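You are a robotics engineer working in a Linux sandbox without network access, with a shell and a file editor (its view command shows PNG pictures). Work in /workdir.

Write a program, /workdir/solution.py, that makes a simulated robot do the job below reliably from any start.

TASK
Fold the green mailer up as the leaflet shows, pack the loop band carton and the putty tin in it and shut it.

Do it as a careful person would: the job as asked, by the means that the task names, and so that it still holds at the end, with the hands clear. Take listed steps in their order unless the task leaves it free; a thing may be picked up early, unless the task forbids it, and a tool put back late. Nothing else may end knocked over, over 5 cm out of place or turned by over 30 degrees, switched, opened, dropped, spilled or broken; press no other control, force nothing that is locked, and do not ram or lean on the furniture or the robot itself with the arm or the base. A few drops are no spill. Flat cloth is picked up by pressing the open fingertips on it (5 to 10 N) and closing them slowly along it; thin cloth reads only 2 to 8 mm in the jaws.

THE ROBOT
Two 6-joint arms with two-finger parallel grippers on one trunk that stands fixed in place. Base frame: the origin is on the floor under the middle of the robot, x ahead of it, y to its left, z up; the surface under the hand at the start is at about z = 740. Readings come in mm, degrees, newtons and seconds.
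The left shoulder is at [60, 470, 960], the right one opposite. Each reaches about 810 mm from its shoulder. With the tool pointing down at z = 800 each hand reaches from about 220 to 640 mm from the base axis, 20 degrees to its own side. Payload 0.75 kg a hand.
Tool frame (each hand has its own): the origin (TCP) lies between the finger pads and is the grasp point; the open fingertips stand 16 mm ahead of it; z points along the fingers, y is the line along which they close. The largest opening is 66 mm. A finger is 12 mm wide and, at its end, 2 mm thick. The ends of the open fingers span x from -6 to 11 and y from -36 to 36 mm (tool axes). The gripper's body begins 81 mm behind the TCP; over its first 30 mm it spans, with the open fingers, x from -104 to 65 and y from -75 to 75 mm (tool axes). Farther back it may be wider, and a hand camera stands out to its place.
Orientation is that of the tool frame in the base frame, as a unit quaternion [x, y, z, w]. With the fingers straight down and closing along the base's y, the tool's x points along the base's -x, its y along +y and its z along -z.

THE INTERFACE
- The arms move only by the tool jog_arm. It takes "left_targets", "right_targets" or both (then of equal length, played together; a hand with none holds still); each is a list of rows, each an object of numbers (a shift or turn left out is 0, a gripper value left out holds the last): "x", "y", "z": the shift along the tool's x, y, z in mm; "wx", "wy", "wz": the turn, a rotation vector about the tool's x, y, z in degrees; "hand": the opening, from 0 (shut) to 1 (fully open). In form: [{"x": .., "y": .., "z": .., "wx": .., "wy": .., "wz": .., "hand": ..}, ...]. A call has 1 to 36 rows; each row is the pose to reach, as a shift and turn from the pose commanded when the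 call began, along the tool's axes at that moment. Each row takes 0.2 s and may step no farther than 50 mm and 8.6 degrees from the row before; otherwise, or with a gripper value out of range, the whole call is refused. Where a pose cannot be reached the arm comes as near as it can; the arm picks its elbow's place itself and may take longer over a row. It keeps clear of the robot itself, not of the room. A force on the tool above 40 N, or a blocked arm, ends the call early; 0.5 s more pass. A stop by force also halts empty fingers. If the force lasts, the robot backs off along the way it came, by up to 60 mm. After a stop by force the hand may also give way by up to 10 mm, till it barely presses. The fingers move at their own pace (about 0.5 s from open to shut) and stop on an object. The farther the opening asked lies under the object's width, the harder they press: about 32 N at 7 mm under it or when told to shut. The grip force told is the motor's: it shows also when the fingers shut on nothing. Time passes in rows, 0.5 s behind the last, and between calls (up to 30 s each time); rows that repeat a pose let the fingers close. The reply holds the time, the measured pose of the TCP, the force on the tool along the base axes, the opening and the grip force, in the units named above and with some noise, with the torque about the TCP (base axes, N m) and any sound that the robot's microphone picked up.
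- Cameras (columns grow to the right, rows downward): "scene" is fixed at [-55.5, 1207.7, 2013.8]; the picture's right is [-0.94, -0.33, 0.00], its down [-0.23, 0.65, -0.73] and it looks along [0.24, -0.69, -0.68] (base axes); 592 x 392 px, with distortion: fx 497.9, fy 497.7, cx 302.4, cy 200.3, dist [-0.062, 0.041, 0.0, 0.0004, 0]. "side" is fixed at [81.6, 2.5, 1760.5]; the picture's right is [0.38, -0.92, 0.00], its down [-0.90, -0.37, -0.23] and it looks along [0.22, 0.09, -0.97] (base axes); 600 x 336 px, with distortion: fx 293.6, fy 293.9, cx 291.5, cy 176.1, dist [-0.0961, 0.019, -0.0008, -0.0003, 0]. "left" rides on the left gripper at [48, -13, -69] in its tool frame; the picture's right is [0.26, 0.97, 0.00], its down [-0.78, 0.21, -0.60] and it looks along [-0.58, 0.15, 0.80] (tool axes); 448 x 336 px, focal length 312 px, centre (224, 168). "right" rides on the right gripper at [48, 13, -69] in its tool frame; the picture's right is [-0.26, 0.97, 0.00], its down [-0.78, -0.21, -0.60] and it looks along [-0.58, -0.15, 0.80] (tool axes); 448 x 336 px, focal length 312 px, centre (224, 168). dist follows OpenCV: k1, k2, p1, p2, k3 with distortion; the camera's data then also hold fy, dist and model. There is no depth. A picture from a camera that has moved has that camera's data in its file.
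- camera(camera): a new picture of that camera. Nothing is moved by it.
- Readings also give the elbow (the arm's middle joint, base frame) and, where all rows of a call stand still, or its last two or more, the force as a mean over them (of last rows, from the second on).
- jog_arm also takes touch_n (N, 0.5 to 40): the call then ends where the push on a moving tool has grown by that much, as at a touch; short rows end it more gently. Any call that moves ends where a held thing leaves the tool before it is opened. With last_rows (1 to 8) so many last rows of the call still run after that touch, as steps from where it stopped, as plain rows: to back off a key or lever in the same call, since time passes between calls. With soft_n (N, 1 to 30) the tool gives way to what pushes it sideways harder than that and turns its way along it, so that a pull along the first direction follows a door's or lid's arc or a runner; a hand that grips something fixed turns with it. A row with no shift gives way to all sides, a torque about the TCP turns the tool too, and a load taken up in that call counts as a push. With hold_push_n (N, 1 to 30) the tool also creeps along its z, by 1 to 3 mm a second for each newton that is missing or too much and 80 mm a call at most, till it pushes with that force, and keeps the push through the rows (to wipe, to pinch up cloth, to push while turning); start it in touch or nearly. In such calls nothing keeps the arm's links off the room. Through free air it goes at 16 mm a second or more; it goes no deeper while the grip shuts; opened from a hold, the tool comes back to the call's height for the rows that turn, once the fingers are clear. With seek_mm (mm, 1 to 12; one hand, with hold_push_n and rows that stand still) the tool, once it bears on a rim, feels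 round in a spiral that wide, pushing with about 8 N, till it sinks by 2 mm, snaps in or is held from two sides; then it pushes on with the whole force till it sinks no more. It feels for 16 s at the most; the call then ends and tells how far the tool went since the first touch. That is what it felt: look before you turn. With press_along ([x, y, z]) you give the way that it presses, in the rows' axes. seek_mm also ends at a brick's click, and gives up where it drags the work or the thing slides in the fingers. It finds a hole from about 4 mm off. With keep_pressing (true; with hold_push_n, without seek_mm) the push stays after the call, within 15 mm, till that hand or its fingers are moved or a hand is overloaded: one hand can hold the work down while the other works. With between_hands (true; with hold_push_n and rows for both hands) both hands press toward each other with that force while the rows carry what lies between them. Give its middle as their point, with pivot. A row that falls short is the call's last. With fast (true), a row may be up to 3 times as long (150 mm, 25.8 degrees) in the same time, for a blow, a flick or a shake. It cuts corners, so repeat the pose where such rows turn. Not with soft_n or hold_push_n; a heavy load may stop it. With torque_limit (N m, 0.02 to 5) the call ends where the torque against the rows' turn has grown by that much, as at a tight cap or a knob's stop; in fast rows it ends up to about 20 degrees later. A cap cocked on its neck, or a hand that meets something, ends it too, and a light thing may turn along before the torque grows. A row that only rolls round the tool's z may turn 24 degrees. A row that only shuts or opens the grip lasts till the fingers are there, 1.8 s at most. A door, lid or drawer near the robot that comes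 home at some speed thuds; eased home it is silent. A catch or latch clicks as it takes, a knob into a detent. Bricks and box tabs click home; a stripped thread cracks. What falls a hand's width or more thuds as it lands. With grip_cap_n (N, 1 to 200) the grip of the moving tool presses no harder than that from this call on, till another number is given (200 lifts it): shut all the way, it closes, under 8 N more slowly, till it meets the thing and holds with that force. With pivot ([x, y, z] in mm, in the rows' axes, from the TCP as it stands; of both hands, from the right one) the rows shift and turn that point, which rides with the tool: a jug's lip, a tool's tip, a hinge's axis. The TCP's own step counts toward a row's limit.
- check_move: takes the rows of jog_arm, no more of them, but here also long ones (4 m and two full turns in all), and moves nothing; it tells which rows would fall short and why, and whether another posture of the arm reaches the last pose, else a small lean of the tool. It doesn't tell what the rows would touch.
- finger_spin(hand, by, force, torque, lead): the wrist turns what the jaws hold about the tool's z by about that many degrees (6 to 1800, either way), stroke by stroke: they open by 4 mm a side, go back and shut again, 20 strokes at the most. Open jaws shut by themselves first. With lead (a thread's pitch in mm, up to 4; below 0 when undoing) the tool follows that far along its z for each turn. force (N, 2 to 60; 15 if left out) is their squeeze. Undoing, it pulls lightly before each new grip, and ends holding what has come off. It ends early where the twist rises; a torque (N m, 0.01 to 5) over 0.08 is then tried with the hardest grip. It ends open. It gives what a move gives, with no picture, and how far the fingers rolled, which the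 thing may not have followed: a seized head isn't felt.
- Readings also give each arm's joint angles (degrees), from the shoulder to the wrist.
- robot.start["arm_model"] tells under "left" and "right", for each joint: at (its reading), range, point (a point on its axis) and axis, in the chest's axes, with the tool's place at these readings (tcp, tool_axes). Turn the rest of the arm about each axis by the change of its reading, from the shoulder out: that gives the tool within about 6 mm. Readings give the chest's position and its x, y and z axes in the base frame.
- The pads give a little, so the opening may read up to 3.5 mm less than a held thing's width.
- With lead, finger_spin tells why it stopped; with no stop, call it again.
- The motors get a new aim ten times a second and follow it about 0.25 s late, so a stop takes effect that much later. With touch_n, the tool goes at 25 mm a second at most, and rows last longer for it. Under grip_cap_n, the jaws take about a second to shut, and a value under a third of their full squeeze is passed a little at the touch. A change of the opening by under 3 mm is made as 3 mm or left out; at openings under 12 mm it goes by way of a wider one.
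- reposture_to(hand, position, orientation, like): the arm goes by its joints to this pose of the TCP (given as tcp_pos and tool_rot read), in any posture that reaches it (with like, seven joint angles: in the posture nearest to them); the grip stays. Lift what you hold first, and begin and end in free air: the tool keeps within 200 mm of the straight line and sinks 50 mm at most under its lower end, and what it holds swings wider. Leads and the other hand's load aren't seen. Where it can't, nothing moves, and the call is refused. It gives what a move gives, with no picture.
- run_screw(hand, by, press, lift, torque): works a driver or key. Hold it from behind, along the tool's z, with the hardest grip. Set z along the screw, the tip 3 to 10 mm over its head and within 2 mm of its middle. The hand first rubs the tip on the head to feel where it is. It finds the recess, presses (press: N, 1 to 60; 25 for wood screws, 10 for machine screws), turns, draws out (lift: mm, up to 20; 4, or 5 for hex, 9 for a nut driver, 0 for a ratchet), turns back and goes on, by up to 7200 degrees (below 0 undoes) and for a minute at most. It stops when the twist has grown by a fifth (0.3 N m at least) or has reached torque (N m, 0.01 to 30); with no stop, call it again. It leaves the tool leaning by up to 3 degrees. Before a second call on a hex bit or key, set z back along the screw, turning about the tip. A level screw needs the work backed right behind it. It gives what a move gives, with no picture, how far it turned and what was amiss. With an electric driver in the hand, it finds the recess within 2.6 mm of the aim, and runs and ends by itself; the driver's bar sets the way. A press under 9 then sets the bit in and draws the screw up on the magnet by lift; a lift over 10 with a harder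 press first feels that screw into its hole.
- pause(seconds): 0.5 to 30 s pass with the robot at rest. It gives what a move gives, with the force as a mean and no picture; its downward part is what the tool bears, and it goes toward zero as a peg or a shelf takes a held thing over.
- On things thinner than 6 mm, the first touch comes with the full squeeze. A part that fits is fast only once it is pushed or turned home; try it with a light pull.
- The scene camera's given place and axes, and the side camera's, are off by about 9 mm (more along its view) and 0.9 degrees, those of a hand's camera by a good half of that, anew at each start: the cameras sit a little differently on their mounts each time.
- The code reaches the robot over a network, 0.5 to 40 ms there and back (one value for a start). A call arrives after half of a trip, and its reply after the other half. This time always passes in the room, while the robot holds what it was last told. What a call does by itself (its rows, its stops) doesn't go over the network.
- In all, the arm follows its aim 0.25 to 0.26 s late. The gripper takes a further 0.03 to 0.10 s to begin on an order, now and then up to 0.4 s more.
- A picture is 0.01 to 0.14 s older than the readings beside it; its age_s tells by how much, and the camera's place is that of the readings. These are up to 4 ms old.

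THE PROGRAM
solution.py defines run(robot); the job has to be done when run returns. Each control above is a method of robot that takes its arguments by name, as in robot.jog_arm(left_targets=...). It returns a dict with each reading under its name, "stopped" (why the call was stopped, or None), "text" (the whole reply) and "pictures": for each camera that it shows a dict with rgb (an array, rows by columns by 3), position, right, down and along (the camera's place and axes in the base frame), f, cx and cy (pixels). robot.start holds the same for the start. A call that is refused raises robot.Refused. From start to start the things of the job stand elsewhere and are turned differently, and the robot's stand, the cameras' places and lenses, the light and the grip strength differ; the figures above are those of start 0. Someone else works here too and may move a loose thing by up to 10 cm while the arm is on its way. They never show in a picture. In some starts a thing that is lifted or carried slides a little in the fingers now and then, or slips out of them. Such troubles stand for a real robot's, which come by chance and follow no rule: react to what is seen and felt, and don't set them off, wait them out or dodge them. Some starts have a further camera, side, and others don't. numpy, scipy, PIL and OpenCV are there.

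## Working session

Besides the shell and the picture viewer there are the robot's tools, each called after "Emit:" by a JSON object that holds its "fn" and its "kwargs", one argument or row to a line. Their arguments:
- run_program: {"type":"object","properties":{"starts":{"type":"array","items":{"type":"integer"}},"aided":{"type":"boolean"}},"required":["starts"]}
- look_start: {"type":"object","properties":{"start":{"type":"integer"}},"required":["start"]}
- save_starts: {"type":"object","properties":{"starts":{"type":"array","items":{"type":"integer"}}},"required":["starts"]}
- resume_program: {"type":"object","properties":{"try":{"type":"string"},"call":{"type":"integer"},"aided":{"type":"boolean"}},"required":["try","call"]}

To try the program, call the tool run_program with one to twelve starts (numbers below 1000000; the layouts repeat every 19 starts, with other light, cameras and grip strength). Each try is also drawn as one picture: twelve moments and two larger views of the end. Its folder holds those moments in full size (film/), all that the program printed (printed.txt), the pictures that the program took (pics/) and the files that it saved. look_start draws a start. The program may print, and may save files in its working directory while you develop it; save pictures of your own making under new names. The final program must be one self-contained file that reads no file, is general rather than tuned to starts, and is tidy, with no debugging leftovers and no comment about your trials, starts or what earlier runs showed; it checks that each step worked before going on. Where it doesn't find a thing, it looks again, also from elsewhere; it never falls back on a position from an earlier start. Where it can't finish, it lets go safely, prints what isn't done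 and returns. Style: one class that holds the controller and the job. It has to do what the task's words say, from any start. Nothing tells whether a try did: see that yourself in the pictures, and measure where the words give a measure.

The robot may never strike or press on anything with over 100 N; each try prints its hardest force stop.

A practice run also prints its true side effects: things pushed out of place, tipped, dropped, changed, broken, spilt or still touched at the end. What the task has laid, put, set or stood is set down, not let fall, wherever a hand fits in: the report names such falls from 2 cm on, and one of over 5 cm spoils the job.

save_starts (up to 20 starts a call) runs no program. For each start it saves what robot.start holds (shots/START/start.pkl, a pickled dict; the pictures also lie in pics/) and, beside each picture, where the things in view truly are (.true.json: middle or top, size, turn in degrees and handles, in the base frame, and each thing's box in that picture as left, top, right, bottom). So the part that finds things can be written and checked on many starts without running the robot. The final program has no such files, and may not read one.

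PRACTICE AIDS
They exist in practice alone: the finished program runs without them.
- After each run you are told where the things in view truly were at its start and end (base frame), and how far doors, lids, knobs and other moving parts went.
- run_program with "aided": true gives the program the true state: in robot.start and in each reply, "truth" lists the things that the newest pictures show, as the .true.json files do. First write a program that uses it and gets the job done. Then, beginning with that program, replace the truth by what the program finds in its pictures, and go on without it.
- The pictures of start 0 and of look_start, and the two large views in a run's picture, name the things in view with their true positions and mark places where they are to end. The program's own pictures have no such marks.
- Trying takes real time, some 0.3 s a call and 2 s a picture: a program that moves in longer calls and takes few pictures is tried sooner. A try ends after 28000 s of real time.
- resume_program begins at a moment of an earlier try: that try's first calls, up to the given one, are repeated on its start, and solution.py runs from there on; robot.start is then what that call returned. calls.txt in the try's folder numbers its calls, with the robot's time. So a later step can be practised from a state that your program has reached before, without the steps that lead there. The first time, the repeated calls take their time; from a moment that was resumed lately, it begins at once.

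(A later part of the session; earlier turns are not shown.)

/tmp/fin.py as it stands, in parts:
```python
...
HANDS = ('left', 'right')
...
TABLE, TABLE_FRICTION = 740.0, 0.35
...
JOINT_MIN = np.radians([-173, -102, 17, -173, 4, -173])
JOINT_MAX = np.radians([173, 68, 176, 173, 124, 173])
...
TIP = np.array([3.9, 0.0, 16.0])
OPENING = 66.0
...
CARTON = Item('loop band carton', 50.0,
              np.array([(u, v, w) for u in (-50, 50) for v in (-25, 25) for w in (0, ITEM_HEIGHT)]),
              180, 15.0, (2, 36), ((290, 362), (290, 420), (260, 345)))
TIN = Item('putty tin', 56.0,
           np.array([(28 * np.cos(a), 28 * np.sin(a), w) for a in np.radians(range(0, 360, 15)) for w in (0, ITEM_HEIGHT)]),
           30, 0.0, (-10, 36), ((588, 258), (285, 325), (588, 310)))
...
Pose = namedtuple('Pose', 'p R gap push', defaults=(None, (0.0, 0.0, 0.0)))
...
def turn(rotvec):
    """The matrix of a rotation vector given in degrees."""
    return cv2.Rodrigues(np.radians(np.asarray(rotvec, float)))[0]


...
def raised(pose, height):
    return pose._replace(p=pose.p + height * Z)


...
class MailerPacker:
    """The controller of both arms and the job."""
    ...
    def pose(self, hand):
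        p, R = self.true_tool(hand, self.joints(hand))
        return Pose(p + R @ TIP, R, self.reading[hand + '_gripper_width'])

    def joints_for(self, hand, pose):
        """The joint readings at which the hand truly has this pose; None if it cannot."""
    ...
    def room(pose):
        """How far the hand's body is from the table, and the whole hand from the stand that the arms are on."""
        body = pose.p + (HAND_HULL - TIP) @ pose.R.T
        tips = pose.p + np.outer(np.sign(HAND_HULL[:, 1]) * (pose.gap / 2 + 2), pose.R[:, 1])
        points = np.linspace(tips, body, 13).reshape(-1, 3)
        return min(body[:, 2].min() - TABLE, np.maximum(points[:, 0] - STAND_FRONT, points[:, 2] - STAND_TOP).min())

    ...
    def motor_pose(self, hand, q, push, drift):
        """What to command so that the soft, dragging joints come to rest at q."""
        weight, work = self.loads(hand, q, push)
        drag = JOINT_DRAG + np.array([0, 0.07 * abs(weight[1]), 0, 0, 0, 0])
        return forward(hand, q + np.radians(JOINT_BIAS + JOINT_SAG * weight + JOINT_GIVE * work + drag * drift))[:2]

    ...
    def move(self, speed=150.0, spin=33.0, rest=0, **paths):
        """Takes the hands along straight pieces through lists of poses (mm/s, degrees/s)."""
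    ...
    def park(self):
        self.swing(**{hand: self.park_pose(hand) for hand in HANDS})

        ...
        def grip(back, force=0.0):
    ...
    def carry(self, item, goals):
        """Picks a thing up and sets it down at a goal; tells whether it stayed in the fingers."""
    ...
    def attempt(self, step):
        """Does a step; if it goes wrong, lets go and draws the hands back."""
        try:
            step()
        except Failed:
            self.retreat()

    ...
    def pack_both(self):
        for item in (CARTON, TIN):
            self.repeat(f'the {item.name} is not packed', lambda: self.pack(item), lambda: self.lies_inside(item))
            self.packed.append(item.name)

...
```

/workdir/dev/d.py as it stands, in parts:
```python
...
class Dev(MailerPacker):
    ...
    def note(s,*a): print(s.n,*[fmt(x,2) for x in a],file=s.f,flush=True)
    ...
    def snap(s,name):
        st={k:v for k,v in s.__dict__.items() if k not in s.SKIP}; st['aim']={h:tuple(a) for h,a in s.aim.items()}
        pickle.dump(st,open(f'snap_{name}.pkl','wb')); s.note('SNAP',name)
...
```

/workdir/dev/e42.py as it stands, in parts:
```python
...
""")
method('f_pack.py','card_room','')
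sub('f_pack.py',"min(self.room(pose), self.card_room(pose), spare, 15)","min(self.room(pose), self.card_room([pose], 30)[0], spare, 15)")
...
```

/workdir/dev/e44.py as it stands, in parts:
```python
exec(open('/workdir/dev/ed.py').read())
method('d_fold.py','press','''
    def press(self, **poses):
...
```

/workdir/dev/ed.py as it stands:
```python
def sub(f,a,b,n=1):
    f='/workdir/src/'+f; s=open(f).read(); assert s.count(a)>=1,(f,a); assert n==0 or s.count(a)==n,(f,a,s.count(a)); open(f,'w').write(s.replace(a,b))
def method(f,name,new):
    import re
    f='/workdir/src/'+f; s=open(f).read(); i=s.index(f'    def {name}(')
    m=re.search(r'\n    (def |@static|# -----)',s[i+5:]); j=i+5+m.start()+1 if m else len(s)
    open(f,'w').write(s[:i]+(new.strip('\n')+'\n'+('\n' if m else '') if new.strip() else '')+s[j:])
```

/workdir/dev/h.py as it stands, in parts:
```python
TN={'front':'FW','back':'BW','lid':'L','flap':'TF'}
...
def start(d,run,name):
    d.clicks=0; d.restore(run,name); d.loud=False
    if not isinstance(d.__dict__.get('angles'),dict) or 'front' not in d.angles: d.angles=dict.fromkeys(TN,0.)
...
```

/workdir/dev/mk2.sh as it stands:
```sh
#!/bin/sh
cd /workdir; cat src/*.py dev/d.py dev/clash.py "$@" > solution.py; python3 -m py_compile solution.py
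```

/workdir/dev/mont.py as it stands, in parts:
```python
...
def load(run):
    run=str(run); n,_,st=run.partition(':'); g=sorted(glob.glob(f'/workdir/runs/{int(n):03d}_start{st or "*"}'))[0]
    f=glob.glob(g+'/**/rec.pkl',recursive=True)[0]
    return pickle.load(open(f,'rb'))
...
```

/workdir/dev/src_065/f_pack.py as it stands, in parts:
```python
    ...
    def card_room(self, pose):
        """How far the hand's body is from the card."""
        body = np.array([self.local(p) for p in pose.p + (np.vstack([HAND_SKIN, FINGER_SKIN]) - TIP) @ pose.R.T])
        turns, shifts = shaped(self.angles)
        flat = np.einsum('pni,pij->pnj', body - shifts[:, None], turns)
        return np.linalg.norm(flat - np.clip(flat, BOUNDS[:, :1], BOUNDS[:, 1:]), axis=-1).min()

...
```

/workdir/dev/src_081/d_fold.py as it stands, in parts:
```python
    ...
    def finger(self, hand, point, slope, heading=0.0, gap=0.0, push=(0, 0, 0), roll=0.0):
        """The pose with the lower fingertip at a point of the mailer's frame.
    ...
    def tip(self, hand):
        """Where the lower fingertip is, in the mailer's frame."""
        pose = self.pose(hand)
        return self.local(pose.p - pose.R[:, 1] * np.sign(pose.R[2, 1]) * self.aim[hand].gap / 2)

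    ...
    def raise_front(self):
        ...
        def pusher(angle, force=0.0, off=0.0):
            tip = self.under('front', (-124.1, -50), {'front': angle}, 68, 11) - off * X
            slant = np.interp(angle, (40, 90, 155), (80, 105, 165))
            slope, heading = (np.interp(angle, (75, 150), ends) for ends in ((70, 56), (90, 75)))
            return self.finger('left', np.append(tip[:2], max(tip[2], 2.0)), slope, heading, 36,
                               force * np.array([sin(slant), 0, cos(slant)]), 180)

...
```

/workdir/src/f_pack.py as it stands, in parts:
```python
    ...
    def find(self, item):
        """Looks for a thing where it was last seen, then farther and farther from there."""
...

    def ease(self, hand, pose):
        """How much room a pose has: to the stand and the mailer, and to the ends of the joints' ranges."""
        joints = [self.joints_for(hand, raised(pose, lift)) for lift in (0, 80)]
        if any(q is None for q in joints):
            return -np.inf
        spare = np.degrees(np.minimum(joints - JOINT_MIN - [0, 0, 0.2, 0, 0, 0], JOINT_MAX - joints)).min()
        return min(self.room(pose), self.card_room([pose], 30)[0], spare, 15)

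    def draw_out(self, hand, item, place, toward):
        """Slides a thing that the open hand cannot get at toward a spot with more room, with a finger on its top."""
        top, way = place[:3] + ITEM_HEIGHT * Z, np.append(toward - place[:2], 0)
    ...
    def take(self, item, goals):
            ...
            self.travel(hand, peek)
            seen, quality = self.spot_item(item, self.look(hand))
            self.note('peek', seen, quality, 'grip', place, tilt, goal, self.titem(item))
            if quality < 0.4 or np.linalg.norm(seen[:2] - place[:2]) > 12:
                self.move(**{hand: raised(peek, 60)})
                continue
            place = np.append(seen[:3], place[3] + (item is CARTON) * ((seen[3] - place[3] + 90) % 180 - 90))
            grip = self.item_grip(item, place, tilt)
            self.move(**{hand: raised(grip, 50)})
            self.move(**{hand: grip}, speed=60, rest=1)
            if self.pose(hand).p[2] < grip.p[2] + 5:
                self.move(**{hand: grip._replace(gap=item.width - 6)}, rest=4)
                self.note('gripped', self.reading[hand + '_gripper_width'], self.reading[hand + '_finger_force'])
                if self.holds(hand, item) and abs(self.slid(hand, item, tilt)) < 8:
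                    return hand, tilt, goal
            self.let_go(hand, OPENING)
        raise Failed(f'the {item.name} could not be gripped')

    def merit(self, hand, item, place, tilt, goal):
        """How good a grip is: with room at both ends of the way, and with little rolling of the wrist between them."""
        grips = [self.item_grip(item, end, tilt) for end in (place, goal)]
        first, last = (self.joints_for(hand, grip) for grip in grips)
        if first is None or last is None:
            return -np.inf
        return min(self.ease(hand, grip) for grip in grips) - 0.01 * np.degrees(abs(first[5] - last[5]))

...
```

```bash
cd /workdir; cat > /tmp/e.py <<'EOF'
exec(open('dev/ed.py').read())
sub('d_fold.py','''            return self.finger('left', np.append(tip[:2], max(tip[2], 2.0)), slope, heading, 36,''','''            return self.finger('left', np.append(tip[:2], max(tip[2], 2.0)), slope + off / 2, heading, 36,''')
method('f_pack.py','ease','''    def ease(self, hand, pose):
        """How much room a pose has: to the stand (also as the robot reckons), the mailer and the joints' ends."""
        joints = [self.joints_for(hand, raised(pose, lift)) for lift in (0, 80)]
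        if any(q is None for q in joints):
            return -np.inf
        spare = np.degrees(np.minimum(joints - JOINT_MIN - [0, 0, 0.2, 0, 0, 0], JOINT_MAX - joints)).min()
        p, R = self.motor_pose(hand, joints[0], pose.push, 0.0)
        reckoned = self.room(Pose(p + R @ TIP, R, pose.gap)) - 4
        return min(self.room(pose), reckoned, self.card_room([pose], 30)[0], spare, 15)
''')
EOF
python3 /tmp/e.py; sh dev/go.sh; python3 dev/t35.py | awk 'NR==1 || !/draw/' | head; cat dev/d.py | head -80; cat dev/h.py | head -40
```

```text
127 18

import pickle, time, traceback
class Spy:
    def __init__(s,robot,dev): s._r=robot; s._d=dev; s.start=robot.start; s.Refused=robot.Refused
    def __getattr__(s,name):
        def call(**kw):
            r=getattr(s._r,name)(**kw); s._d.seen(name,kw,r); return r
        return call
def fmt(v,d=0):
    if isinstance(v,(np.ndarray,list,tuple)): return ','.join(fmt(t,d) for t in v)
    if isinstance(v,(float,np.floating)): return f'{v:.{d}f}'
    return str(v)
class Dev(MailerPacker):
    def __init__(s,robot):
        s.f=open('log.txt','w'); s.rec=[]; s.n=0; s.tag=''; s.loud=False; s.ta={}; s.truth=robot.start.get('truth'); s.snaps={}; s.tbox=None
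        if 'arm_model' in robot.start and len(robot.start.get('pictures',{}))>2: MailerPacker.__init__(s,Spy(robot,s))
        else: s.robot=Spy(robot,s); s.reading=robot.start
    def note(s,*a): print(s.n,*[fmt(x,2) for x in a],file=s.f,flush=True)
    def tsum(s):
        t=s.truth or []; o=[]
        for x in t:
            n=x['name']
            if n=='green mailer': s.tbox=np.array([*x['centre'][:2],x['yaw']+90.]); o.append('@%d,%d,%d y%d t%d'%(*x['centre'],x['yaw']+90,x['tilt']))
            elif 'now' in x:
                k=''.join(w[0] for w in n.split()[2:]).upper(); s.ta[k]=x['now']
                if abs(x['now'])>0.5: o.append(k+':%g'%x['now'])
        return ' '.join(sorted(o))
    def seen(s,name,kw,r):
        s.n+=1
        if 'truth' in r: s.truth=r['truth']
        d=dict(kind='cam' if name=='camera' else name,n=s.n,tag=s.tag,cam=kw.get('camera'),reply=dict(r),state={k:v for k,v in s.reading.items() if k not in('pictures','text','truth')},box=None if s.box is None else s.box.copy(),errors={h:e.copy() for h,e in s.errors.items()})
        s.rec.append(d); t=s.tsum()
        if name=='camera' and s.loud: s.note('cam',kw['camera'],s.tag,t)
    def play(s,plan):
        stop=MailerPacker.play(s,plan); ok=not stop; r=s.reading
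        extra=[l[:110] for l in r['text'].split('\n') if not l.startswith(('t:','left_','right_','chest','left joints allow','right joints allow','truth','stops so'))]
        s.rec[-1]['cmd']=dict(s.command); s.rec[-1]['aim']={h:tuple(a) for h,a in s.aim.items()}
        if s.loud or not ok or extra:
            o=[]
            for h,rows in plan.items():
                a=rows[-1][0]; p=s.pose(h); B=about_z(-np.radians(s.box[2])) if s.box is not None else np.eye(3)
                o.append(f"{h[0]} {fmt(s.local(a.p)) if s.box is not None else ''} e {fmt(B@(p.p-a.p),1)} F {fmt(B@r[h+'_ft_force'])} g{p.gap:.0f}")
            s.note(s.tag,' | '.join(o),(r['stopped'] or '')[:60],*extra,s.tsum())
        return stop
    def shot(s,*cams,tag=None):
        if tag is not None: s.tag=tag
        for c in cams: s.robot.camera(camera=c)
    SKIP=('robot','f','rec','snaps','reading','truth','ta')
    def snap(s,name):
        st={k:v for k,v in s.__dict__.items() if k not in s.SKIP}; st['aim']={h:tuple(a) for h,a in s.aim.items()}
        pickle.dump(st,open(f'snap_{name}.pkl','wb')); s.note('SNAP',name)
    def restore(s,run,name):
        st=pickle.load(open(f'/workdir/runs/{run}/snap_{name}.pkl','rb')); s.__dict__.update(st); s.aim={h:Pose(*a) for h,a in st['aim'].items()}
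def finger(d,uvw,f,inward,gap,push=(0,0,0),cam=-1):
    """pose with the outer finger's inner tip edge at uvw; inward = way toward the other finger"""
    z=unit(d.way(*f)); y=d.way(*inward); y=unit(y-z*(y@z)); R=tool_axes(z,cam*np.cross(y,z))
    return Pose(d.at(*uvw)+y*gap/2,R,gap,d.way(*push))
def run(robot):
    d=Dev(robot)
    try: main(d)
    except Exception: d.note(traceback.format_exc()[-700:])
    finally: pickle.dump(d.rec,open('rec.pkl','wb'))
TN={'front':'FW','back':'BW','lid':'L','flap':'TF'}
for _h in HANDS:
    for _a,_b in (('front ear','FE'),('back ear','BE'),('wall','OW'),('rim','WT'),('lining','IW'),('wing','LW')): TN[_h+' '+_a]=_h[0].upper()+_b
def sync(d):
    d.shot('side'); d.note('sync',d.tbox-d.box,d.tsum()); d.box=d.tbox.copy(); d.angles={k:d.ta.get(v,0.) for k,v in TN.items()}
def wait(d,s): d.reading=d.robot.pause(seconds=s); d.note('waited',d.tsum())
def _located(s,ranges,share):
    s.tsum(); off=s.__dict__.get('off',0)
    s.note('LOC',fmt(s.box),'d',fmt(s.box-s.tbox-off,1) if s.tbox is not None else '','sh',share,' '.join(f"{TN[k]}={s.angles[k]:.0f}({s.ta.get(TN[k],0):.0f})" for k in s.angles if k in ranges or abs(s.angles[k]-s.ta.get(TN[k],0))>5))
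Dev.located=_located
def start(d,run,name):
    d.clicks=0; d.restore(run,name); d.loud=False
    if not isinstance(d.__dict__.get('angles'),dict) or 'front' not in d.angles: d.angles=dict.fromkeys(TN,0.)
_mr=MailerPacker.motor_rows
def _motor_rows(s,hand,poses):
    worst=min((min(g for g in card_gap(s,p,s.angles) if g[1]!='finger') for p in poses[::2]+poses[-1:]))
    hh=min(hand_gap(p,s.aim[OTHER[hand]]) for p in poses[-1:])
    if worst[0]<2 and s.loud: s.note('  CLASH',hand,*worst)
    return _mr(s,hand,poses)


_ts=Dev.tsum
def _tsum(s):
    t=_ts(s); return ' '.join(w for w in t.split() if ':' not in w or abs(float(w.split(':')[1]))>2)
Dev.tsum=_tsum
def _tsum2(s):
    t=_ts(s); return ' '.join(w for w in t.split() if ':' not in w or w.split(':')[0] not in s.__dict__.get('hide',()) and abs(float(w.split(':')[1]))>2)
Dev.tsum=_tsum2
def _titem(s,item):
    for x in s.truth or []:
        if x['name']==item.name: return 'T '+fmt(x['centre'])+' y%d t%d'%(x['yaw'],x.get('tilt',0))
    return ''
Dev.titem=_titem
```

```bash
cd /workdir; cat > dev/t37.py <<'EOF'
# jumps of true places that the robot did not cause
import sys,pickle,glob,numpy as np
n=0
for r in sorted(glob.glob('/workdir/runs/0[5-9]*_start*/rec.pkl')):
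    try: rec=pickle.load(open(r,'rb'))
    except: continue
    if len(rec)<250 or not any('truth' in x['reply'] for x in rec): continue
    n+=1; last={}; touched={}
    for k,x in enumerate(rec):
        rp=x['reply']
        for name in last:
            for h in('left','right'):
                p=rp.get(h+'_tcp_pos')
                if p is not None and np.hypot(*(np.array(p[:2])-last[name][0][:2]))<(70 if name!='green mailer' else 260) and p[2]<(790 if name!='green mailer' else 900): touched[name]=True
        for t in rp.get('truth',[]):
            name=t['name']
            if name not in('green mailer','putty tin','loop band carton'): continue
            c=np.array(t['centre'],float)
            if name in last:
                d=np.linalg.norm(c[:2]-last[name][0][:2])
                held=any(40<rp.get(h+'_gripper_width',0)<58 and rp.get(h+'_finger_force',0)>5 for h in('left','right'))
                if d>25 and not held and (not touched.get(name) or (name!='green mailer' and c[2]<751 and last[name][0][2]<751)):
                    print(r[14:-8],x['tag'],last[name][2],x['n'],name[-6:],last[name][0][:2],c[:2],'dyaw',round(t['yaw']-last[name][1]),'touched' if touched.get(name) else '')
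            last[name]=c,t['yaw'],x['n']; touched[name]=False
print(n)
EOF
python3 dev/t37.py
```

```text
064_start7 aside 72 73 ty tin [ 349. -255.] [ 310. -312.] dyaw 0 touched
064_start7 packed 396 397 carton [340. 113.] [314. 118.] dyaw 14 
065_start1 packed 318 319 ty tin [ 588. -259.] [ 536. -220.] dyaw 1 touched
065_start3 aside 48 49 carton [475. 318.] [546. 321.] dyaw 4 touched
066_start10 packed 316 317 ty tin [ 603. -268.] [ 596. -238.] dyaw 1 
066_start10 packed 317 318 ty tin [ 596. -238.] [ 588. -198.] dyaw 2 touched
066_start18 aside 51 52 carton [348. 343.] [389. 301.] dyaw -4 
066_start18 aside 52 53 carton [389. 301.] [417. 272.] dyaw 0 touched
066_start5 aside 73 74 ty tin [ 370. -231.] [ 445. -220.] dyaw -17 
067_start3 aside 47 48 carton [475. 318.] [523. 322.] dyaw 7 
067_start3 aside 48 49 carton [523. 322.] [571. 325.] dyaw 0 touched
067_start7 aside 72 73 ty tin [ 366. -262.] [ 401. -276.] dyaw -4 touched
068_start39 packed 309 310 ty tin [ 588. -259.] [ 577. -209.] dyaw -1 
068_start50 aside 70 71 ty tin [ 372. -324.] [ 429. -352.] dyaw -1 touched
068_start53 packed 266 267 carton [217. 363.] [271. 339.] dyaw 0 touched
068_start53 packed 298 299 ty tin [ 591. -259.] [ 547. -244.] dyaw 0 
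080_start300 packed 266 267 carton [217. 364.] [270. 340.] dyaw 0 touched
080_start304 aside 67 68 ty tin [ 296. -256.] [ 323. -283.] dyaw 1 
080_start306 aside 47 48 carton [395. 333.] [423. 327.] dyaw 3 
080_start306 aside 48 49 carton [423. 327.] [473. 317.] dyaw 8 touched
081_start325 packed 323 324 ty tin [ 589. -257.] [ 543. -269.] dyaw 0 
081_start325 packed 324 325 ty tin [ 543. -269.] [ 517. -275.] dyaw -1 touched
081_start326 aside 48 49 carton [491. 317.] [548. 318.] dyaw -3 touched
081_start326 packed 358 359 ty tin [ 584. -277.] [ 524. -258.] dyaw -4 
75
```

```bash
cd /workdir; cat > dev/stress1.py <<'EOF'
def main(d):
    d.hide=(); start(d,'081_start320','left'); d.hide=tuple(TN.values()); d.tag='stress'
    # put the tin behind the lid
    d.attempt(lambda: setdown(d,TIN,(581,-167)))
    # two bad grips of the carton: as if it had been moved along its length after the last look
    errs=[45,-30,10]; orig=d.spot_item; grip=Dev.item_grip
    real_move=d.move
    def bad_grip(item,place,tilt,gap=OPENING):
        f=sys._getframe(1)
        if f.f_code.co_name=='take' and 'seen' in f.f_locals and f.f_locals.get('peeked') is None and item is CARTON and errs and d.fresh:
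            d.fresh=False; e=errs.pop(0); d.note('BAD',e); place=place+np.append(e*turn(place[3]*Z)[:,0],0)
        return grip(item,place,tilt,gap)
    def spot(item,pic):
        d.fresh=sys._getframe(1).f_code.co_name=='take'; return orig(item,pic)
    d.spot_item=spot; d.item_grip=bad_grip; d.fresh=False
    d.pack_both(); d.snap('packed'); d.park()
import sys
def setdown(d,item,spot,spins=None):
    goals=[np.array([*spot,TABLE,s]) for s in (spins or range(0,360,item.alike))]
    b=d.angles['back']; route=d.route
    d.route=lambda hand,goal:[p._replace(p=np.append(p.p[:2],TABLE+25)) for p in (d.aim[hand],goal)]
    try: d.carry(item,lambda hand:goals)
    finally: d.route=route
EOF
sh dev/mk2.sh dev/h.py dev/stress1.py
```

```text
(no output)
```

Emit:
{"fn": "resume_program", "kwargs": {
  "try": "081_start320",
  "call": 269,
  "aided": true
}}

```text
start 320: the program ran to its end; ended at 773 s after 115 calls; force stops 1, the hardest at 63 N; side effects: none; picture: runs/085_start320/film.png
truly, at the start (base frame, mm): green mailer middle [311.0, -11.0, 741.0], turned -88.0 degrees; loop band carton middle [234.0, 358.0, 749.0], turned -5.0 degrees; green mailer inside top [315.0, -11.0, 743.0], turned -88.0 degrees; putty tin middle [430.0, -255.0, 749.0], turned 87.0 degrees; green mailer left inner wall middle [305.0, 188.0, 741.0], turned to 0.0 degrees (shut 90.0, open 0.0); green mailer left wall top middle [306.0, 154.0, 741.0], turned to 0.0 degrees (shut 90.0, open 0.0); green mailer left back ear middle [399.0, 114.0, 741.0], turned to 0.0 degrees (shut 90.0, open 0.0); green mailer left outer wall middle [307.0, 119.0, 741.0], turned to 0.0 degrees (shut 90.0, open 0.0); green mailer left lid wing middle [493.0, 105.0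, 741.0], turned to 0.0 degrees (shut 90.0, open 0.0); green mailer left front ear middle [216.0, 109.0, 741.0], turned to -0.0 degrees (shut 90.0, open 0.0); green mailer right outer wall middle [314.0, -141.0, 741.0], turned to 0.0 degrees (shut 90.0, open 0.0); green mailer right front ear middle [223.0, -136.0, 741.0], turned to -0.0 degrees (shut 90.0, open 0.0); green mailer front wall middle [218.0, -13.0, 741.0], turned to 0.0 degrees (shut 90.0, open 0.0); green mailer back wall middle [404.0, -8.0, 741.0], turned to -0.0 degrees (shut 90.0, open 0.0); green mailer right wall top middle [315.0, -175.0, 741.0], turned to 0.0 degrees (shut 90.0, open 0.0); green mailer right inner wall middle [316.0, -210.0, 741.0], turned to 0.0 degrees (shut 90.0, open 0.0)
truly, at the end (base frame, mm): green mailer middle [397.0, -5.0, 741.0], turned -90.0 degrees; loop band carton middle [398.0, 32.0, 752.0], turned 180.0 degrees; green mailer inside top [401.0, -5.0, 743.0], turned -90.0 degrees; putty tin middle [389.0, -39.0, 752.0], turned 26.0 degrees; green mailer tuck flap middle [461.0, -5.0, 952.0], turned to 0.1 degrees (shut 90.0, open 0.0); green mailer lid middle [460.0, -5.0, 864.0], turned to 0.0 degrees (shut 90.0, open 0.0); green mailer right wall top middle [397.0, -100.0, 804.0], turned to 93.1 degrees (shut 90.0, open 0.0); green mailer right lid wing middle [459.0, -115.0, 865.0], turned to 1.0 degrees (shut 90.0, open 0.0); green mailer front wall middle [335.0, -5.0, 773.0], turned to 89.1 degrees (shut 90.0, open 0.0); green mailer right front ear middle [362.0, -100.0, 772.0], turned to 89.5 degrees (shut 90.0, open 0.0); green mailer right inner wall middle [397.0, -96.0, 773.0], turned to 86.2 degrees (shut 90.0, open 0.0); green mailer right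 outer wall middle [397.0, -103.0, 773.0], turned to 89.6 degrees (shut 90.0, open 0.0); green mailer right back ear middle [431.0, -100.0, 772.0], turned to 89.5 degrees (shut 90.0, open 0.0); green mailer left wall top middle [397.0, 91.0, 804.0], turned to 93.6 degrees (shut 90.0, open 0.0); green mailer back wall middle [459.0, -5.0, 773.0], turned to 89.3 degrees (shut 90.0, open 0.0); green mailer left lid wing middle [462.0, 106.0, 865.0], turned to -4.2 degrees (shut 90.0, open 0.0)
truly, parts that move: green mailer left inner wall turns from 90 (shut) to 0 (open) degrees: 0 at the start, -0.1 to 108.1 on the way, 85.7 at the end; green mailer left wall top turns from 90 (shut) to 0 (open) degrees: 0 at the start, 0 to 98.5 on the way, 93.6 at the end; green mailer left back ear turns from 90 (shut) to 0 (open) degrees: 0 at the start, -63.1 to 143.9 on the way, 89.5 at the end; green mailer left outer wall turns from 90 (shut) to 0 (open) degrees: 0 at the start, -0.1 to 90.4 on the way, 89.6 at the end; green mailer left lid wing turns from 90 (shut) to 0 (open) degrees: 0 at the start, -29.4 to 47.6 on the way, -4.2 at the end; green mailer left front ear turns from 90 (shut) to 0 (open) degrees: -0 at the start, -64.1 to 142.1 on the way, 89.5 at the end; green mailer right outer wall turns from 90 (shut) to 0 (open) degrees: 0 at the start, -0.1 to 90.4 on the way, 89.6 at the end; green mailer right front ear turns from 90 (shut) to 0 (open) degrees: -0 at the start, -64.1 to 141.4 on the way, 89.5 at the end
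```

```bash
cd /workdir; cut -c1-190 runs/085_start320/log.txt | grep -v "LOC\|detour"
```

```text
272 look putty tin 591.26,-259.16,740.00,0.00 0.88 T 585,-264,749 y87 t0
274 peek 589.61,-258.77,740.00,0.00 0.92 grip 591.26,-259.16,740.00,60.00 16 581.00,-167.00,740.00,60.00 T 585,-264,749 y87 t0
277 gripped 53.50 27.90
280 carried True 2.56,-0.42,3.73 T 580,-171,753 y87 t0
286 look loop band carton 235.64,361.06,740.00,-5.46 0.65 T 234,358,749 y-5 t0
288 peek 236.51,361.08,740.00,-4.88 0.81 grip 235.64,361.06,740.00,174.54 10 406.83,38.80,743.00,-1.02 T 234,358,749 y-5 t0
288 BAD 45
291 gripped 47.90 30.60
292 slid -46.90
297 look loop band carton 235.69,360.49,740.00,-4.88 0.65 T 234,358,749 y-5 t0
299 peek 236.68,360.76,740.00,-4.88 0.82 grip 235.69,360.49,740.00,175.12 10 406.83,38.80,743.00,-1.02 T 234,358,749 y-5 t0
299 BAD -30
302 gripped 47.90 30.90
303 slid 30.61
308 look loop band carton 234.88,360.88,740.00,-4.88 0.65 T 233,358,749 y-5 t0
310 peek 235.93,360.68,740.00,-4.88 0.80 grip 234.88,360.88,740.00,175.12 10 406.83,38.80,743.00,-1.02 T 233,358,749 y-5 t0
310 BAD 10
313 gripped 47.90 30.60
314 slid -11.78
319 look loop band carton 234.87,360.71,740.00,-4.88 0.65 T 233,358,749 y-5 t0
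321 peek 236.17,360.50,740.00,-4.88 0.80 grip 234.87,360.71,740.00,175.12 10 406.83,38.80,743.00,-1.02 T 233,358,749 y-5 t0
325 stress l -159,354,4 e 1.8,0.3,14.5 F -3,1,2 g66  stopped in row 6 (left hand): the force on the tool passed its limit at 63 N (the readings are from after the  @399,-3,742 y-1 t0
325 TROUBLE a hand met something on its way @399,-3,742 y-1 t0
334 look loop band carton 265.83,318.25,740.00,-4.88 0.75 T 264,315,749 y-5 t0
334 packed -195.20,285.89,0.00 -91.96,342.74,19.00
334 AGAIN the loop band carton is not packed
336 look loop band carton 265.59,318.24,740.00,-4.88 0.80 T 264,315,749 y-5 t0
338 peek 266.30,318.25,740.00,-4.88 0.88 grip 265.59,318.24,740.00,175.12 10 407.12,37.73,743.00,-0.88 T 264,315,749 y-5 t0
341 gripped 47.90 31.00
342 slid -1.99
348 slid -1.99
349 carried True -0.45,-1.27,-0.17 T 400,33,753 y179 t0
358 look loop band carton 402.86,39.44,743.00,-0.92 0.68 T 399,35,752 y179 t0
358 packed -51.41,11.16,3.00 48.76,61.51,22.00
361 look putty tin 586.88,-165.69,740.00,0.00 0.93 T 580,-171,749 y87 t0
363 peek 584.81,-165.69,740.00,0.00 0.88 grip 586.88,-165.69,740.00,60.00 16 392.77,-32.71,743.00,-1.12 T 580,-171,749 y87 t0
366 gripped 53.50 28.00
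373 carried True -0.33,0.80,-0.13 T 390,-36,753 y26 t1
382 look putty tin 402.59,-26.80,743.00,0.00 0.52 T 389,-39,752 y26 t0
384 look putty tin 393.65,-34.33,743.00,0.00 0.70 T 389,-39,752 y26 t0
384 packed -35.84,-62.38,3.00 20.16,-6.38,22.00
384 Traceback (most recent call last):
  File "solution.py", line 1941, in run
    try: main(d)
         ~~~~^^^
  File "solution.py", line 2030, in main
    d.pack_both(); d.snap('packed'); d.park()
                   ~~~~~~^^^^^^^^^^
  File "solution.py", line 1932, in snap
    pickle.dump(st,open(f'snap_{name}.pkl','wb')); s.note('SNAP',name)
    ~~~~~~~~~~~^^^^^^^^^^^^^^^^^^^^^^^^^^^^^^^^^^
_pickle.PicklingError: Can't pickle <class '<run_path>.Dev'>: import of module '<run_path>' failed
```

```bash
cd /workdir; cat > dev/t38.py <<'EOF'
import sys,pickle,glob,numpy as np
exec(open('/tmp/fin.py').read())
E=[]
for r in sorted(glob.glob('/workdir/runs/0[68][0-8]_start*/rec.pkl')):
    if r[14:17] not in('067','068','080','081','083'): continue
    rec=pickle.load(open(r,'rb')); m=MailerPacker.__new__(MailerPacker)
    for x in rec:
        if x['tag'] in('aside','packed') and 'aim' in x:
            for h,a in x['aim'].items():
                if a[2]>65 and a[0][2]<749 and x['reply'][h+'_gripper_width']>64:
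                    m.errors=x['errors']; m.reading=x['reply']; e=m.pose(h).p-a[0]; E.append(e[2])
                    if e[2]>2.5: print(r[14:26],x['n'],a[0].round(),e.round(1),x['reply'][h+'_ft_force'],x['reply']['stopped'])
E=np.array(E); print(len(E),np.percentile(E,[0,5,50,90,95]).round(1))
EOF
python3 dev/t38.py
```

```text
068_start47/ 312 [303. 417. 744.] [-0.4 -0.   3.5] [0.6, -0.8, 20.7] None
080_start306 49 [402. 319. 744.] [ 2.7 -1.  13.7] [-7.7, 3.6, 30.6] None
080_start306 50 [402. 319. 744.] [ 3.5 -1.4 13.4] [-8.0, 2.2, 30.1] None
080_start310 325 [ 589. -259.  744.] [ 5.2  5.5 17.6] [-6.0, -2.2, 7.4] None
080_start310 326 [ 589. -259.  744.] [ 5.3  5.5 17.7] [-6.6, -2.9, 8.3] None
080_start310 334 [ 590. -259.  744.] [ 6.1  5.5 17.6] [-3.2, -1.0, 8.7] None
080_start310 335 [ 590. -259.  744.] [ 6.2  5.5 17.6] [-2.9, -1.3, 8.8] None
080_start310 343 [ 590. -259.  744.] [ 4.9  5.9 17.5] [-6.6, -2.5, 9.4] None
080_start310 344 [ 590. -259.  744.] [ 5.1  6.  17.5] [-14.2, -6.6, 7.8] None
080_start310 352 [ 589. -259.  744.] [ 5.6  5.  17.5] [-3.3, -1.9, 9.8] None
080_start310 353 [ 589. -259.  744.] [ 5.8  5.  17.4] [-3.7, -2.0, 8.9] None
080_start310 361 [ 589. -260.  744.] [ 5.7  5.5 17.8] [-3.2, -1.8, 8.3] None
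080_start310 362 [ 589. -260.  744.] [ 6.   5.6 17.6] [-3.6, -2.3, 8.4] None
080_start310 370 [ 590. -260.  744.] [ 5.4  5.5 17.6] [-7.3, -4.2, 8.6] None
080_start310 371 [ 590. -260.  744.] [ 5.5  5.5 17.6] [-9.5, -4.8, 8.8] None
229 [-2.9 -1.7  0.1  1.6 15.9]
```

```bash
cd /workdir; awk '$1>=316' runs/080_start310/log.txt | cut -c1-170 | grep -v "detour" | head -24; awk '$1>=305 && $1<=320' runs/068_start47/log.txt | cut -c1-170; diff <(sed -n '/def take/,/def merit/p' runs/080_start310/solution.py) <(sed -n '/def take/,/def merit/p' src/f_pack.py)
```

```text
316 look loop band carton 423.95,33.79,743.00,0.00 0.54 T 420,38,752 y-180 t0
318 look loop band carton 421.65,34.47,743.00,0.00 0.73 T 420,38,752 y-180 t0
318 packed -43.32,9.60,3.00 58.90,64.21,22.00
321 look putty tin 589.51,-259.79,740.00,0.00 0.95 T 590,-255,749 y-138 t0
323 peek 589.24,-258.95,740.00,0.00 0.92 grip 589.51,-259.79,740.00,330.00 10 400.48,-37.53,743.00,-2.67 T 590,-255,749 y-138 t0
330 look putty tin 589.35,-259.67,740.00,0.00 0.96 T 590,-255,749 y-138 t0
332 peek 589.65,-259.18,740.00,0.00 0.93 grip 589.35,-259.67,740.00,330.00 10 400.48,-37.53,743.00,-2.67 T 590,-255,749 y-138 t0
339 look putty tin 590.24,-260.34,740.00,0.00 0.97 T 590,-255,749 y-138 t0
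341 peek 589.70,-259.01,740.00,0.00 0.92 grip 590.24,-260.34,740.00,330.00 10 400.48,-37.53,743.00,-2.67 T 590,-255,749 y-138 t0
348 look putty tin 590.11,-260.21,740.00,0.00 0.97 T 590,-256,749 y-138 t0
350 peek 589.42,-259.42,740.00,0.00 0.93 grip 590.11,-260.21,740.00,330.00 10 400.48,-37.53,743.00,-2.67 T 590,-256,749 y-138 t0
357 look putty tin 589.87,-259.75,740.00,0.00 0.95 T 590,-256,749 y-138 t0
359 peek 589.40,-259.68,740.00,0.00 0.92 grip 589.87,-259.75,740.00,330.00 10 400.48,-37.53,743.00,-2.67 T 590,-256,749 y-138 t0
366 look putty tin 590.47,-260.76,740.00,0.00 0.98 T 590,-256,749 y-138 t0
368 peek 589.87,-259.63,740.00,0.00 0.93 grip 590.47,-260.76,740.00,330.00 10 400.48,-37.53,743.00,-2.67 T 590,-256,749 y-138 t0
373 TROUBLE the putty tin could not be gripped @410,2,741 y-2 t0 BW:89.3 RBE:89.5 RFE:89.5 RIW:90.7 ROW:89.6 RWT:88.6
381 LOC 413,-2,-3 d 1.8,0.1,-0.1 sh 0.82 
384 look putty tin 591.02,-260.49,740.00,0.00 0.97 T 590,-256,749 y-138 t0
384 packed 162.07,-278.21,0.00 218.01,-222.27,19.00
384 AGAIN the putty tin is not packed
386 look putty tin 590.95,-260.33,740.00,0.00 0.97 T 590,-256,749 y-138 t0
388 peek 590.18,-259.80,740.00,0.00 0.90 grip 590.95,-260.33,740.00,330.00 10 401.13,-37.19,743.00,-2.66 T 590,-256,749 y-138 t0
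391 gripped 54.10 24.10
397 carried True -0.14,0.35,-0.34 T 399,-34,753 y-110 t0
305 LOC 399,-2,-1 d 0.0,0.8,-1.0 sh 0.83 LOW=92(90) LWT=88(88) LIW=92(91)
305 SNAP left
308 look loop band carton 289.21,417.39,740.00,0.92 0.82 T 292,422,754 y0 t11
310 peek 288.28,416.96,740.00,0.92 0.81 grip 289.21,417.39,740.00,180.92 10 401.78,33.53,743.00,-0.55 T 292,422,754 y0 t11
313 gripped 50.70 27.10
317 detour left 0.00,0.00,80.00 20 16.60
319 slid -7.08,0.00,-6.13,-12.74 0.42
320 carried True 6.64,-0.39,3.98 T 411,35,757 y179 t12
29c29
<                 if self.holds(hand, item):
---
>                 if self.holds(hand, item) and abs(self.slid(hand, item, tilt)) < 8:
```

```bash
cd /workdir; cat > dev/t39.py <<'EOF'
import sys,pickle,glob,numpy as np
exec(open('/tmp/fin.py').read())
E=[]
for r in sorted(glob.glob('/workdir/runs/0[68][0-8]_start*/rec.pkl')):
    if r[14:17] not in('067','068','080','081','083'): continue
    rec=pickle.load(open(r,'rb')); m=MailerPacker.__new__(MailerPacker)
    for k,x in enumerate(rec[:-1]):
        if x['tag'] in('aside','packed') and 'aim' in x and 'aim' in rec[k-1] and 'aim' in rec[k+1]:
            for h,a in x['aim'].items():
                if a[2]>65 and a[0][2]<749 and x['reply'][h+'_gripper_width']>64 and rec[k-1]['aim'][h][0][2]>780:
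                    m.errors=x['errors']; y=a[1][:,1]
                    def err(j): m.reading=rec[j]['reply']; return m.pose(h).p-rec[j]['aim'][h][0]
                    name='putty tin' if h=='right' else 'loop band carton'
                    T=[[np.array(t['centre'],float) for t in rec[j]['reply'].get('truth',[]) if t['name']==name] for j in(k-2,k,k+1)]
                    if not all(T): continue
                    mv=np.linalg.norm(T[1][0]-T[0][0])
                    if mv>8: continue
                    E.append((h,x['tag'],r[14:26],x['n'],err(k-1)@y,err(k)@y,err(k+1)@y,(T[2][0]-T[0][0])@y,err(k)[2],a[0][0],np.degrees(np.arctan2(y[1],y[0]))))
for h in HANDS:
  for tag in('aside','packed'):
    A=np.array([e[4:] for e in E if e[0]==h and e[1]==tag and e[8]<5])
    print(h,tag,len(A),'hover/low/shut/moved mean',A.mean(0)[:4].round(1),'sd',A.std(0)[:4].round(1),'max moved',np.sort(abs(A[:,3]))[-5:].round(1),'corr',np.corrcoef(A[:,0],A[:,1])[0,1].round(2),np.corrcoef(A[:,2],A[:,3])[0,1].round(2))
for e in E:
    if abs(e[7])>3 or e[8]>5 or abs(e[5])>3: print(e[:4],np.round(e[4:],1))
EOF
python3 dev/t39.py
```

```text
left aside 38 hover/low/shut/moved mean [0.  0.3 0.3 0.7] sd [1.2 0.8 0.8 0.9] max moved [2.1 2.1 2.1 2.1 2.2] corr 0.7 0.86
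left packed 54 hover/low/shut/moved mean [-0.1  0.4  0.4  0.5] sd [0.9 1.  1.  1.1] max moved [2.  2.1 2.2 3.  3. ] corr 0.57 0.83
right aside 55 hover/low/shut/moved mean [0.3 0.4 0.5 0.4] sd [0.9 0.8 0.7 0.9] max moved [1.7 1.9 2.  2.2 2.2] corr 0.56 0.85
right packed 54 hover/low/shut/moved mean [-0.8 -0.4 -0.3 -0.6] sd [0.9 0.9 0.8 1. ] max moved [2.2 2.2 2.2 2.2 2.2] corr 0.66 0.84
('left', 'packed', '080_start303', 303) [ -2.3  -3.8  -3.2  -3.    1.3 274.6  90.9]
('right', 'packed', '080_start310', 325) [  -6.6   -7.4   -7.4    0.    17.6  589.2 -120. ]
('right', 'packed', '080_start310', 334) [  -6.    -7.8   -7.9    0.    17.6  589.6 -120. ]
('right', 'packed', '080_start310', 343) [  -6.8   -7.6   -7.8    0.    17.5  589.7 -120. ]
('right', 'packed', '080_start310', 352) [  -5.7   -7.2   -7.3    0.    17.5  589.4 -120. ]
('right', 'packed', '080_start310', 361) [  -6.5   -7.6   -7.8    0.    17.8  589.4 -120. ]
('right', 'packed', '080_start310', 370) [  -5.5   -7.5   -7.5    0.    17.6  589.9 -120. ]
('left', 'packed', '083_start341', 331) [  0.3   2.9   2.4   3.    0.6 274.3  90. ]
```

```bash
cd /workdir; cat > dev/t40.py <<'EOF'
# free-air tracking error (hand open, high) over a run
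import sys,pickle,glob,numpy as np
exec(open('/tmp/fin.py').read())
def errs(r):
    rec=pickle.load(open(r,'rb')); m=MailerPacker.__new__(MailerPacker); out={h:[] for h in HANDS}; prev=None
    for x in rec:
        if 'aim' in x and x['tag']!='cal':
            for h,a in x['aim'].items():
                if a[0][2]>900 and prev is not None and np.linalg.norm(prev[h][0]-a[0])>1:
                    m.errors=x['errors']; m.reading=x['reply']; out[h].append((x['n'],x['tag'],m.pose(h).p-a[0]))
            prev=x['aim']
    return out
if len(sys.argv)>1:
    o=errs(f'/workdir/runs/{sys.argv[1]}/rec.pkl')
    for h in HANDS: print(h,' '.join(f"{n}{t[0]}({e[0]:.0f},{e[1]:.0f},{e[2]:.0f})" for n,t,e in o[h]))
else:
  for r in sorted(glob.glob('/workdir/runs/08[013]_start*/rec.pkl')):
    o=errs(r); print(r[14:26],*[f"{h[0]} {np.median([np.linalg.norm(e) for n,t,e in o[h]][:8]):.1f}>{np.median([np.linalg.norm(e) for n,t,e in o[h]][-8:]):.1f}" for h in HANDS],end=' | ')
EOF
python3 dev/t40.py 080_start310; python3 dev/t40.py; grep -n "stopped\|reach" runs/080_start310/log.txt | cut -c1-250
```

```text
left 61b(0,-1,1) 69b(1,-1,1) 77b(1,-2,1) 115b(2,2,0) 116b(1,-1,2) 163f(1,-2,1) 172e(2,-1,2) 186e(1,-1,1) 190e(0,-1,1) 249r(1,-1,1) 257l(-0,-1,3) 290l(1,-1,2) 294p(1,-0,1) 311p(2,-1,1) 315p(0,-1,1) 317p(1,-1,4) 319p(1,1,3) 376p(0,0,0) 378p(2,-0,0) 379p(1,-0,2) 382p(1,-0,1) 401p(0,-1,1) 404p(0,-0,2) 407s(0,-0,1) 417s(0,-1,1) 420s(-1,0,-1) 423s(-1,0,-0) 430s(0,-2,2) 432s(0,-1,1) 433s(1,0,1) 446s(1,-2,1) 449e(0,-0,2)
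right 42a(1,-0,1) 44a(1,-0,0) 46a(1,1,2) 59a(1,-1,1) 61b(1,1,2) 69b(1,2,1) 77b(0,1,1) 111b(2,-2,-0) 112b(1,-0,1) 116b(1,1,0) 163f(1,1,1) 190e(1,1,0) 212r(0,0,1) 214r(1,-4,0) 215r(1,-1,-1) 216r(1,-2,0) 249r(1,1,1) 290l(4,3,11) 293p(1,1,6) 311p(3,3,10) 314p(0,1,6) 320p(1,0,11) 329p(1,0,11) 338p(2,1,11) 347p(1,1,10) 356p(2,2,11) 365p(1,1,11) 377p(0,-1,1) 378p(3,1,1) 379p(1,0,1) 383p(1,-0,1) 401p(1,2,0) 405p(-0,-0,1) 407s(2,-1,1) 417s(1,1,1) 446s(1,1,1) 449e(1,-1,1)
080_start300 l 2.3>1.8 r 2.2>1.9 | 080_start301 l 2.0>1.7 r 2.4>2.0 | 080_start302 l 1.9>2.3 r 2.7>2.6 | 080_start303 l 1.9>5.4 r 1.6>1.8 | 080_start304 l 1.8>1.9 r 1.8>2.2 | 080_start305 l 2.6>1.9 r 2.1>1.7 | 080_start306 l 1.5>3.1 r 2.8>1.5 | 080_start307 l 2.8>2.2 r 1.8>1.9 | 080_start308 l 2.4>2.0 r 2.3>1.7 | 080_start309 l 2.0>1.8 r 3.9>2.9 | 080_start310 l 2.3>1.4 r 2.0>1.7 | 080_start311 l 2.5>2.0 r 2.3>2.4 | 081_start320 l 2.3>1.7 r 2.0>2.3 | 081_start321 l 2.1>2.1 r 1.9>2.8 | 081_start322 l 2.6>1.8 r 2.3>1.9 | 081_start323 l 1.8>2.3 r 1.7>2.0 | 081_start324 l 3.0>1.5 r 2.0>1.6 | 081_start325 l 2.1>1.5 r 2.4>1.9 | 081_start326 l 2.1>1.8 r 2.2>1.5 | 081_start327 l 2.9>2.6 r 2.3>2.6 | 081_start328 l 1.9>1.7 r 2.5>2.2 | 081_start329 l 2.0>1.5 r 2.0>2.0 | 081_start330 l 2.2>1.8 r 2.4>2.5 | 081_start331 l 2.0>1.8 r 2.5>1.9 | 083_start341 l 2.6>2.2 r 2.1>2.6 | 083_start350 l 2.2>2.3 r 2.0>2.8 | 083_start360 l 2.5>2.1 r 1.9>1.9 | 083_start361 l 2.2>1.4 r 2.5>2.6 | 083_start362 l 2.3>2.0 r 2.3>2.4 | 083_start363 l 1.7>1.3 r 2.4>1.8 | 083_start364 l 2.0>1.5 r 1.8>1.4 | 083_start365 l 2.0>1.7 r 2.5>1.6 | 16:71 AGAIN the mailer is not within reach
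68:277 left l -1,99,17 e -4.8,-11.0,6.5 F -1,0,-1 g24  stopped in row 5 (left hand): the held thing left the tool; the commanded pose is now the measured one @403,-1,742 y0 t0 BW:88.4 FW:87.1 LBE:89.5 LFE:89.5 LIW:73.6 LOW:89 LWT:90.3 RBE:89.5 RFE:89
```

```bash
cd /workdir; cat > /tmp/e.py <<'EOF'
exec(open('dev/ed.py').read())
sub('f_pack.py','''            self.move(**{hand: raised(grip, 50)})
            self.move(**{hand: grip}, speed=60, rest=1)
            if self.pose(hand).p[2] < grip.p[2] + 5:
''','''            if self.lower(hand, grip):
''')
sub('f_pack.py','''    def merit(self''','''    def lower(self, hand, grip):
        """Lowers the open hand round a thing by stages, so as not to press on it; tells whether it got down."""
        self.move(**{hand: raised(grip, 50)})
        for height in (10, 5, 0):
            self.move(**{hand: raised(grip, height)}, speed=50, rest=1)
            if self.pose(hand).p[2] > grip.p[2] + height + 4:
                return False
        return True

    def merit(self''')
EOF
python3 /tmp/e.py; cat > dev/stress2.py <<'EOF'
import sys
def main(d):
    d.hide=(); start(d,'081_start320','left'); d.hide=tuple(TN.values()); d.tag='stress'
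    d.attempt(lambda: setdown(d,TIN,(630,-215)))
    errs=[(0,30),(10,-25)]; orig=d.spot_item; grip=Dev.item_grip
    def bad_grip(item,place,tilt,gap=OPENING):
        f=sys._getframe(1)
        if f.f_code.co_name=='take' and item is CARTON and errs and d.fresh:
            d.fresh=False; e=errs.pop(0); d.note('BAD',e); place=place+np.append(turn(place[3]*Z)@[*e,0],0); d.loud=True
        return grip(item,place,tilt,gap)
    def spot(item,pic):
        d.loud=False; d.fresh=sys._getframe(1).f_code.co_name=='take'; return orig(item,pic)
    d.spot_item=spot; d.item_grip=bad_grip; d.fresh=False
    # push the carton toward the stand and the tin out of reach
    for item,to in ((TIN,(672,-200)),):
        d.attempt(lambda: push(d,item,to))
    d.pack_both(); d.park()
def push(d,item,to):
    place=d.find(item); d.draw_out('right' if item is TIN else 'left',item,place,np.array(to))
def setdown(d,item,spot,spins=None):
    goals=[np.array([*spot,TABLE,s]) for s in (spins or range(0,360,item.alike))]
    b=d.angles['back']; route=d.route
    d.route=lambda hand,goal:[p._replace(p=np.append(p.p[:2],TABLE+25)) for p in (d.aim[hand],goal)]
    try: d.carry(item,lambda hand:goals)
    finally: d.route=route
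EOF
sh dev/mk2.sh dev/h.py dev/stress2.py
```

```text
(no output)
```

Emit:
{"fn": "resume_program", "kwargs": {
  "try": "081_start320",
  "call": 269,
  "aided": true
}}

```text
start 320: the program ran to its end; ended at 758 s after 103 calls; force stops 0; side effects: none; picture: runs/086_start320/film.png
truly, at the start (base frame, mm): green mailer middle [311.0, -11.0, 741.0], turned -88.0 degrees; loop band carton middle [234.0, 358.0, 749.0], turned -5.0 degrees; green mailer inside top [315.0, -11.0, 743.0], turned -88.0 degrees; putty tin middle [430.0, -255.0, 749.0], turned 87.0 degrees; green mailer left inner wall middle [305.0, 188.0, 741.0], turned to 0.0 degrees (shut 90.0, open 0.0); green mailer left wall top middle [306.0, 154.0, 741.0], turned to 0.0 degrees (shut 90.0, open 0.0); green mailer left back ear middle [399.0, 114.0, 741.0], turned to 0.0 degrees (shut 90.0, open 0.0); green mailer left outer wall middle [307.0, 119.0, 741.0], turned to 0.0 degrees (shut 90.0, open 0.0); green mailer left lid wing middle [493.0, 105.0, 741.0], turned to 0.0 degrees (shut 90.0, open 0.0); green mailer left front ear middle [216.0, 109.0, 741.0], turned to -0.0 degrees (shut 90.0, open 0.0); green mailer right outer wall middle [314.0, -141.0, 741.0], turned to 0.0 degrees (shut 90.0, open 0.0); green mailer right front ear middle [223.0, -136.0, 741.0], turned to -0.0 degrees (shut 90.0, open 0.0); green mailer front wall middle [218.0, -13.0, 741.0], turned to 0.0 degrees (shut 90.0, open 0.0); green mailer back wall middle [404.0, -8.0, 741.0], turned to -0.0 degrees (shut 90.0, open 0.0); green mailer right wall top middle [315.0, -175.0, 741.0], turned to 0.0 degrees (shut 90.0, open 0.0); green mailer right inner wall middle [316.0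, -210.0, 741.0], turned to 0.0 degrees (shut 90.0, open 0.0)
truly, at the end (base frame, mm): green mailer middle [397.0, -3.0, 741.0], turned -91.0 degrees; loop band carton middle [399.0, 34.0, 752.0], turned 179.0 degrees; green mailer inside top [401.0, -3.0, 743.0], turned -91.0 degrees; putty tin middle [389.0, -38.0, 752.0], turned 86.0 degrees; thumb nut middle [400.0, 425.0, 747.0], turned -180.0 degrees; thumb nut middle [400.0, 485.0, 747.0], turned -180.0 degrees; thumb nut middle [460.0, 425.0, 747.0], turned -180.0 degrees; thumb nut middle [460.0, 485.0, 747.0], turned -180.0 degrees; cover rail middle [430.0, 554.0, 744.0], turned 0.0 degrees; green mailer left lid wing middle [463.0, 106.0, 865.0], turned to -4.2 degrees (shut 90.0, open 0.0); cover rail middle [430.0, 610.0, 744.0], turned 0.0 degrees; green mailer right lid wing middle [458.0, -115.0, 865.0], turned to 1.0 degrees (shut 90.0, open 0.0); green mailer left wall top middle [398.0, 92.0, 804.0], turned to 93.8 degrees (shut 90.0, open 0.0); green mailer right wall top middle [396.0, -99.0, 804.0], turned to 93.1 degrees (shut 90.0, open 0.0); green mailer left outer wall middle [398.0, 95.0, 773.0], turned to 89.6 degrees (shut 90.0, open 0.0); green mailer right outer wall middle [396.0, -102.0, 773.0], turned to 89.6 degrees (shut 90.0, open 0.0)
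truly, parts that move: green mailer left inner wall turns from 90 (shut) to 0 (open) degrees: 0 at the start, 0 to 85.5 on the way, 85.5 at the end; green mailer left wall top turns from 90 (shut) to 0 (open) degrees: 0 at the start, 0 to 94.9 on the way, 93.8 at the end; green mailer left back ear turns from 90 (shut) to 0 (open) degrees: 0 at the start, 0 to 0 on the way, 0 at the end; green mailer left outer wall turns from 90 (shut) to 0 (open) degrees: 0 at the start, 0 to 89.6 on the way, 89.6 at the end; green mailer left lid wing turns from 90 (shut) to 0 (open) degrees: 0 at the start, -4.2 to 0 on the way, -4.2 at the end; green mailer left front ear turns from 90 (shut) to 0 (open) degrees: -0 at the start, -0 to 89.5 on the way, 89.5 at the end; green mailer right outer wall turns from 90 (shut) to 0 (open) degrees: 0 at the start, 0 to 89.6 on the way, 89.6 at the end; green mailer right front ear turns from 90 (shut) to 0 (open) degrees: -0 at the start, -0 to 89.5 on the way, 89.5 at the end
```

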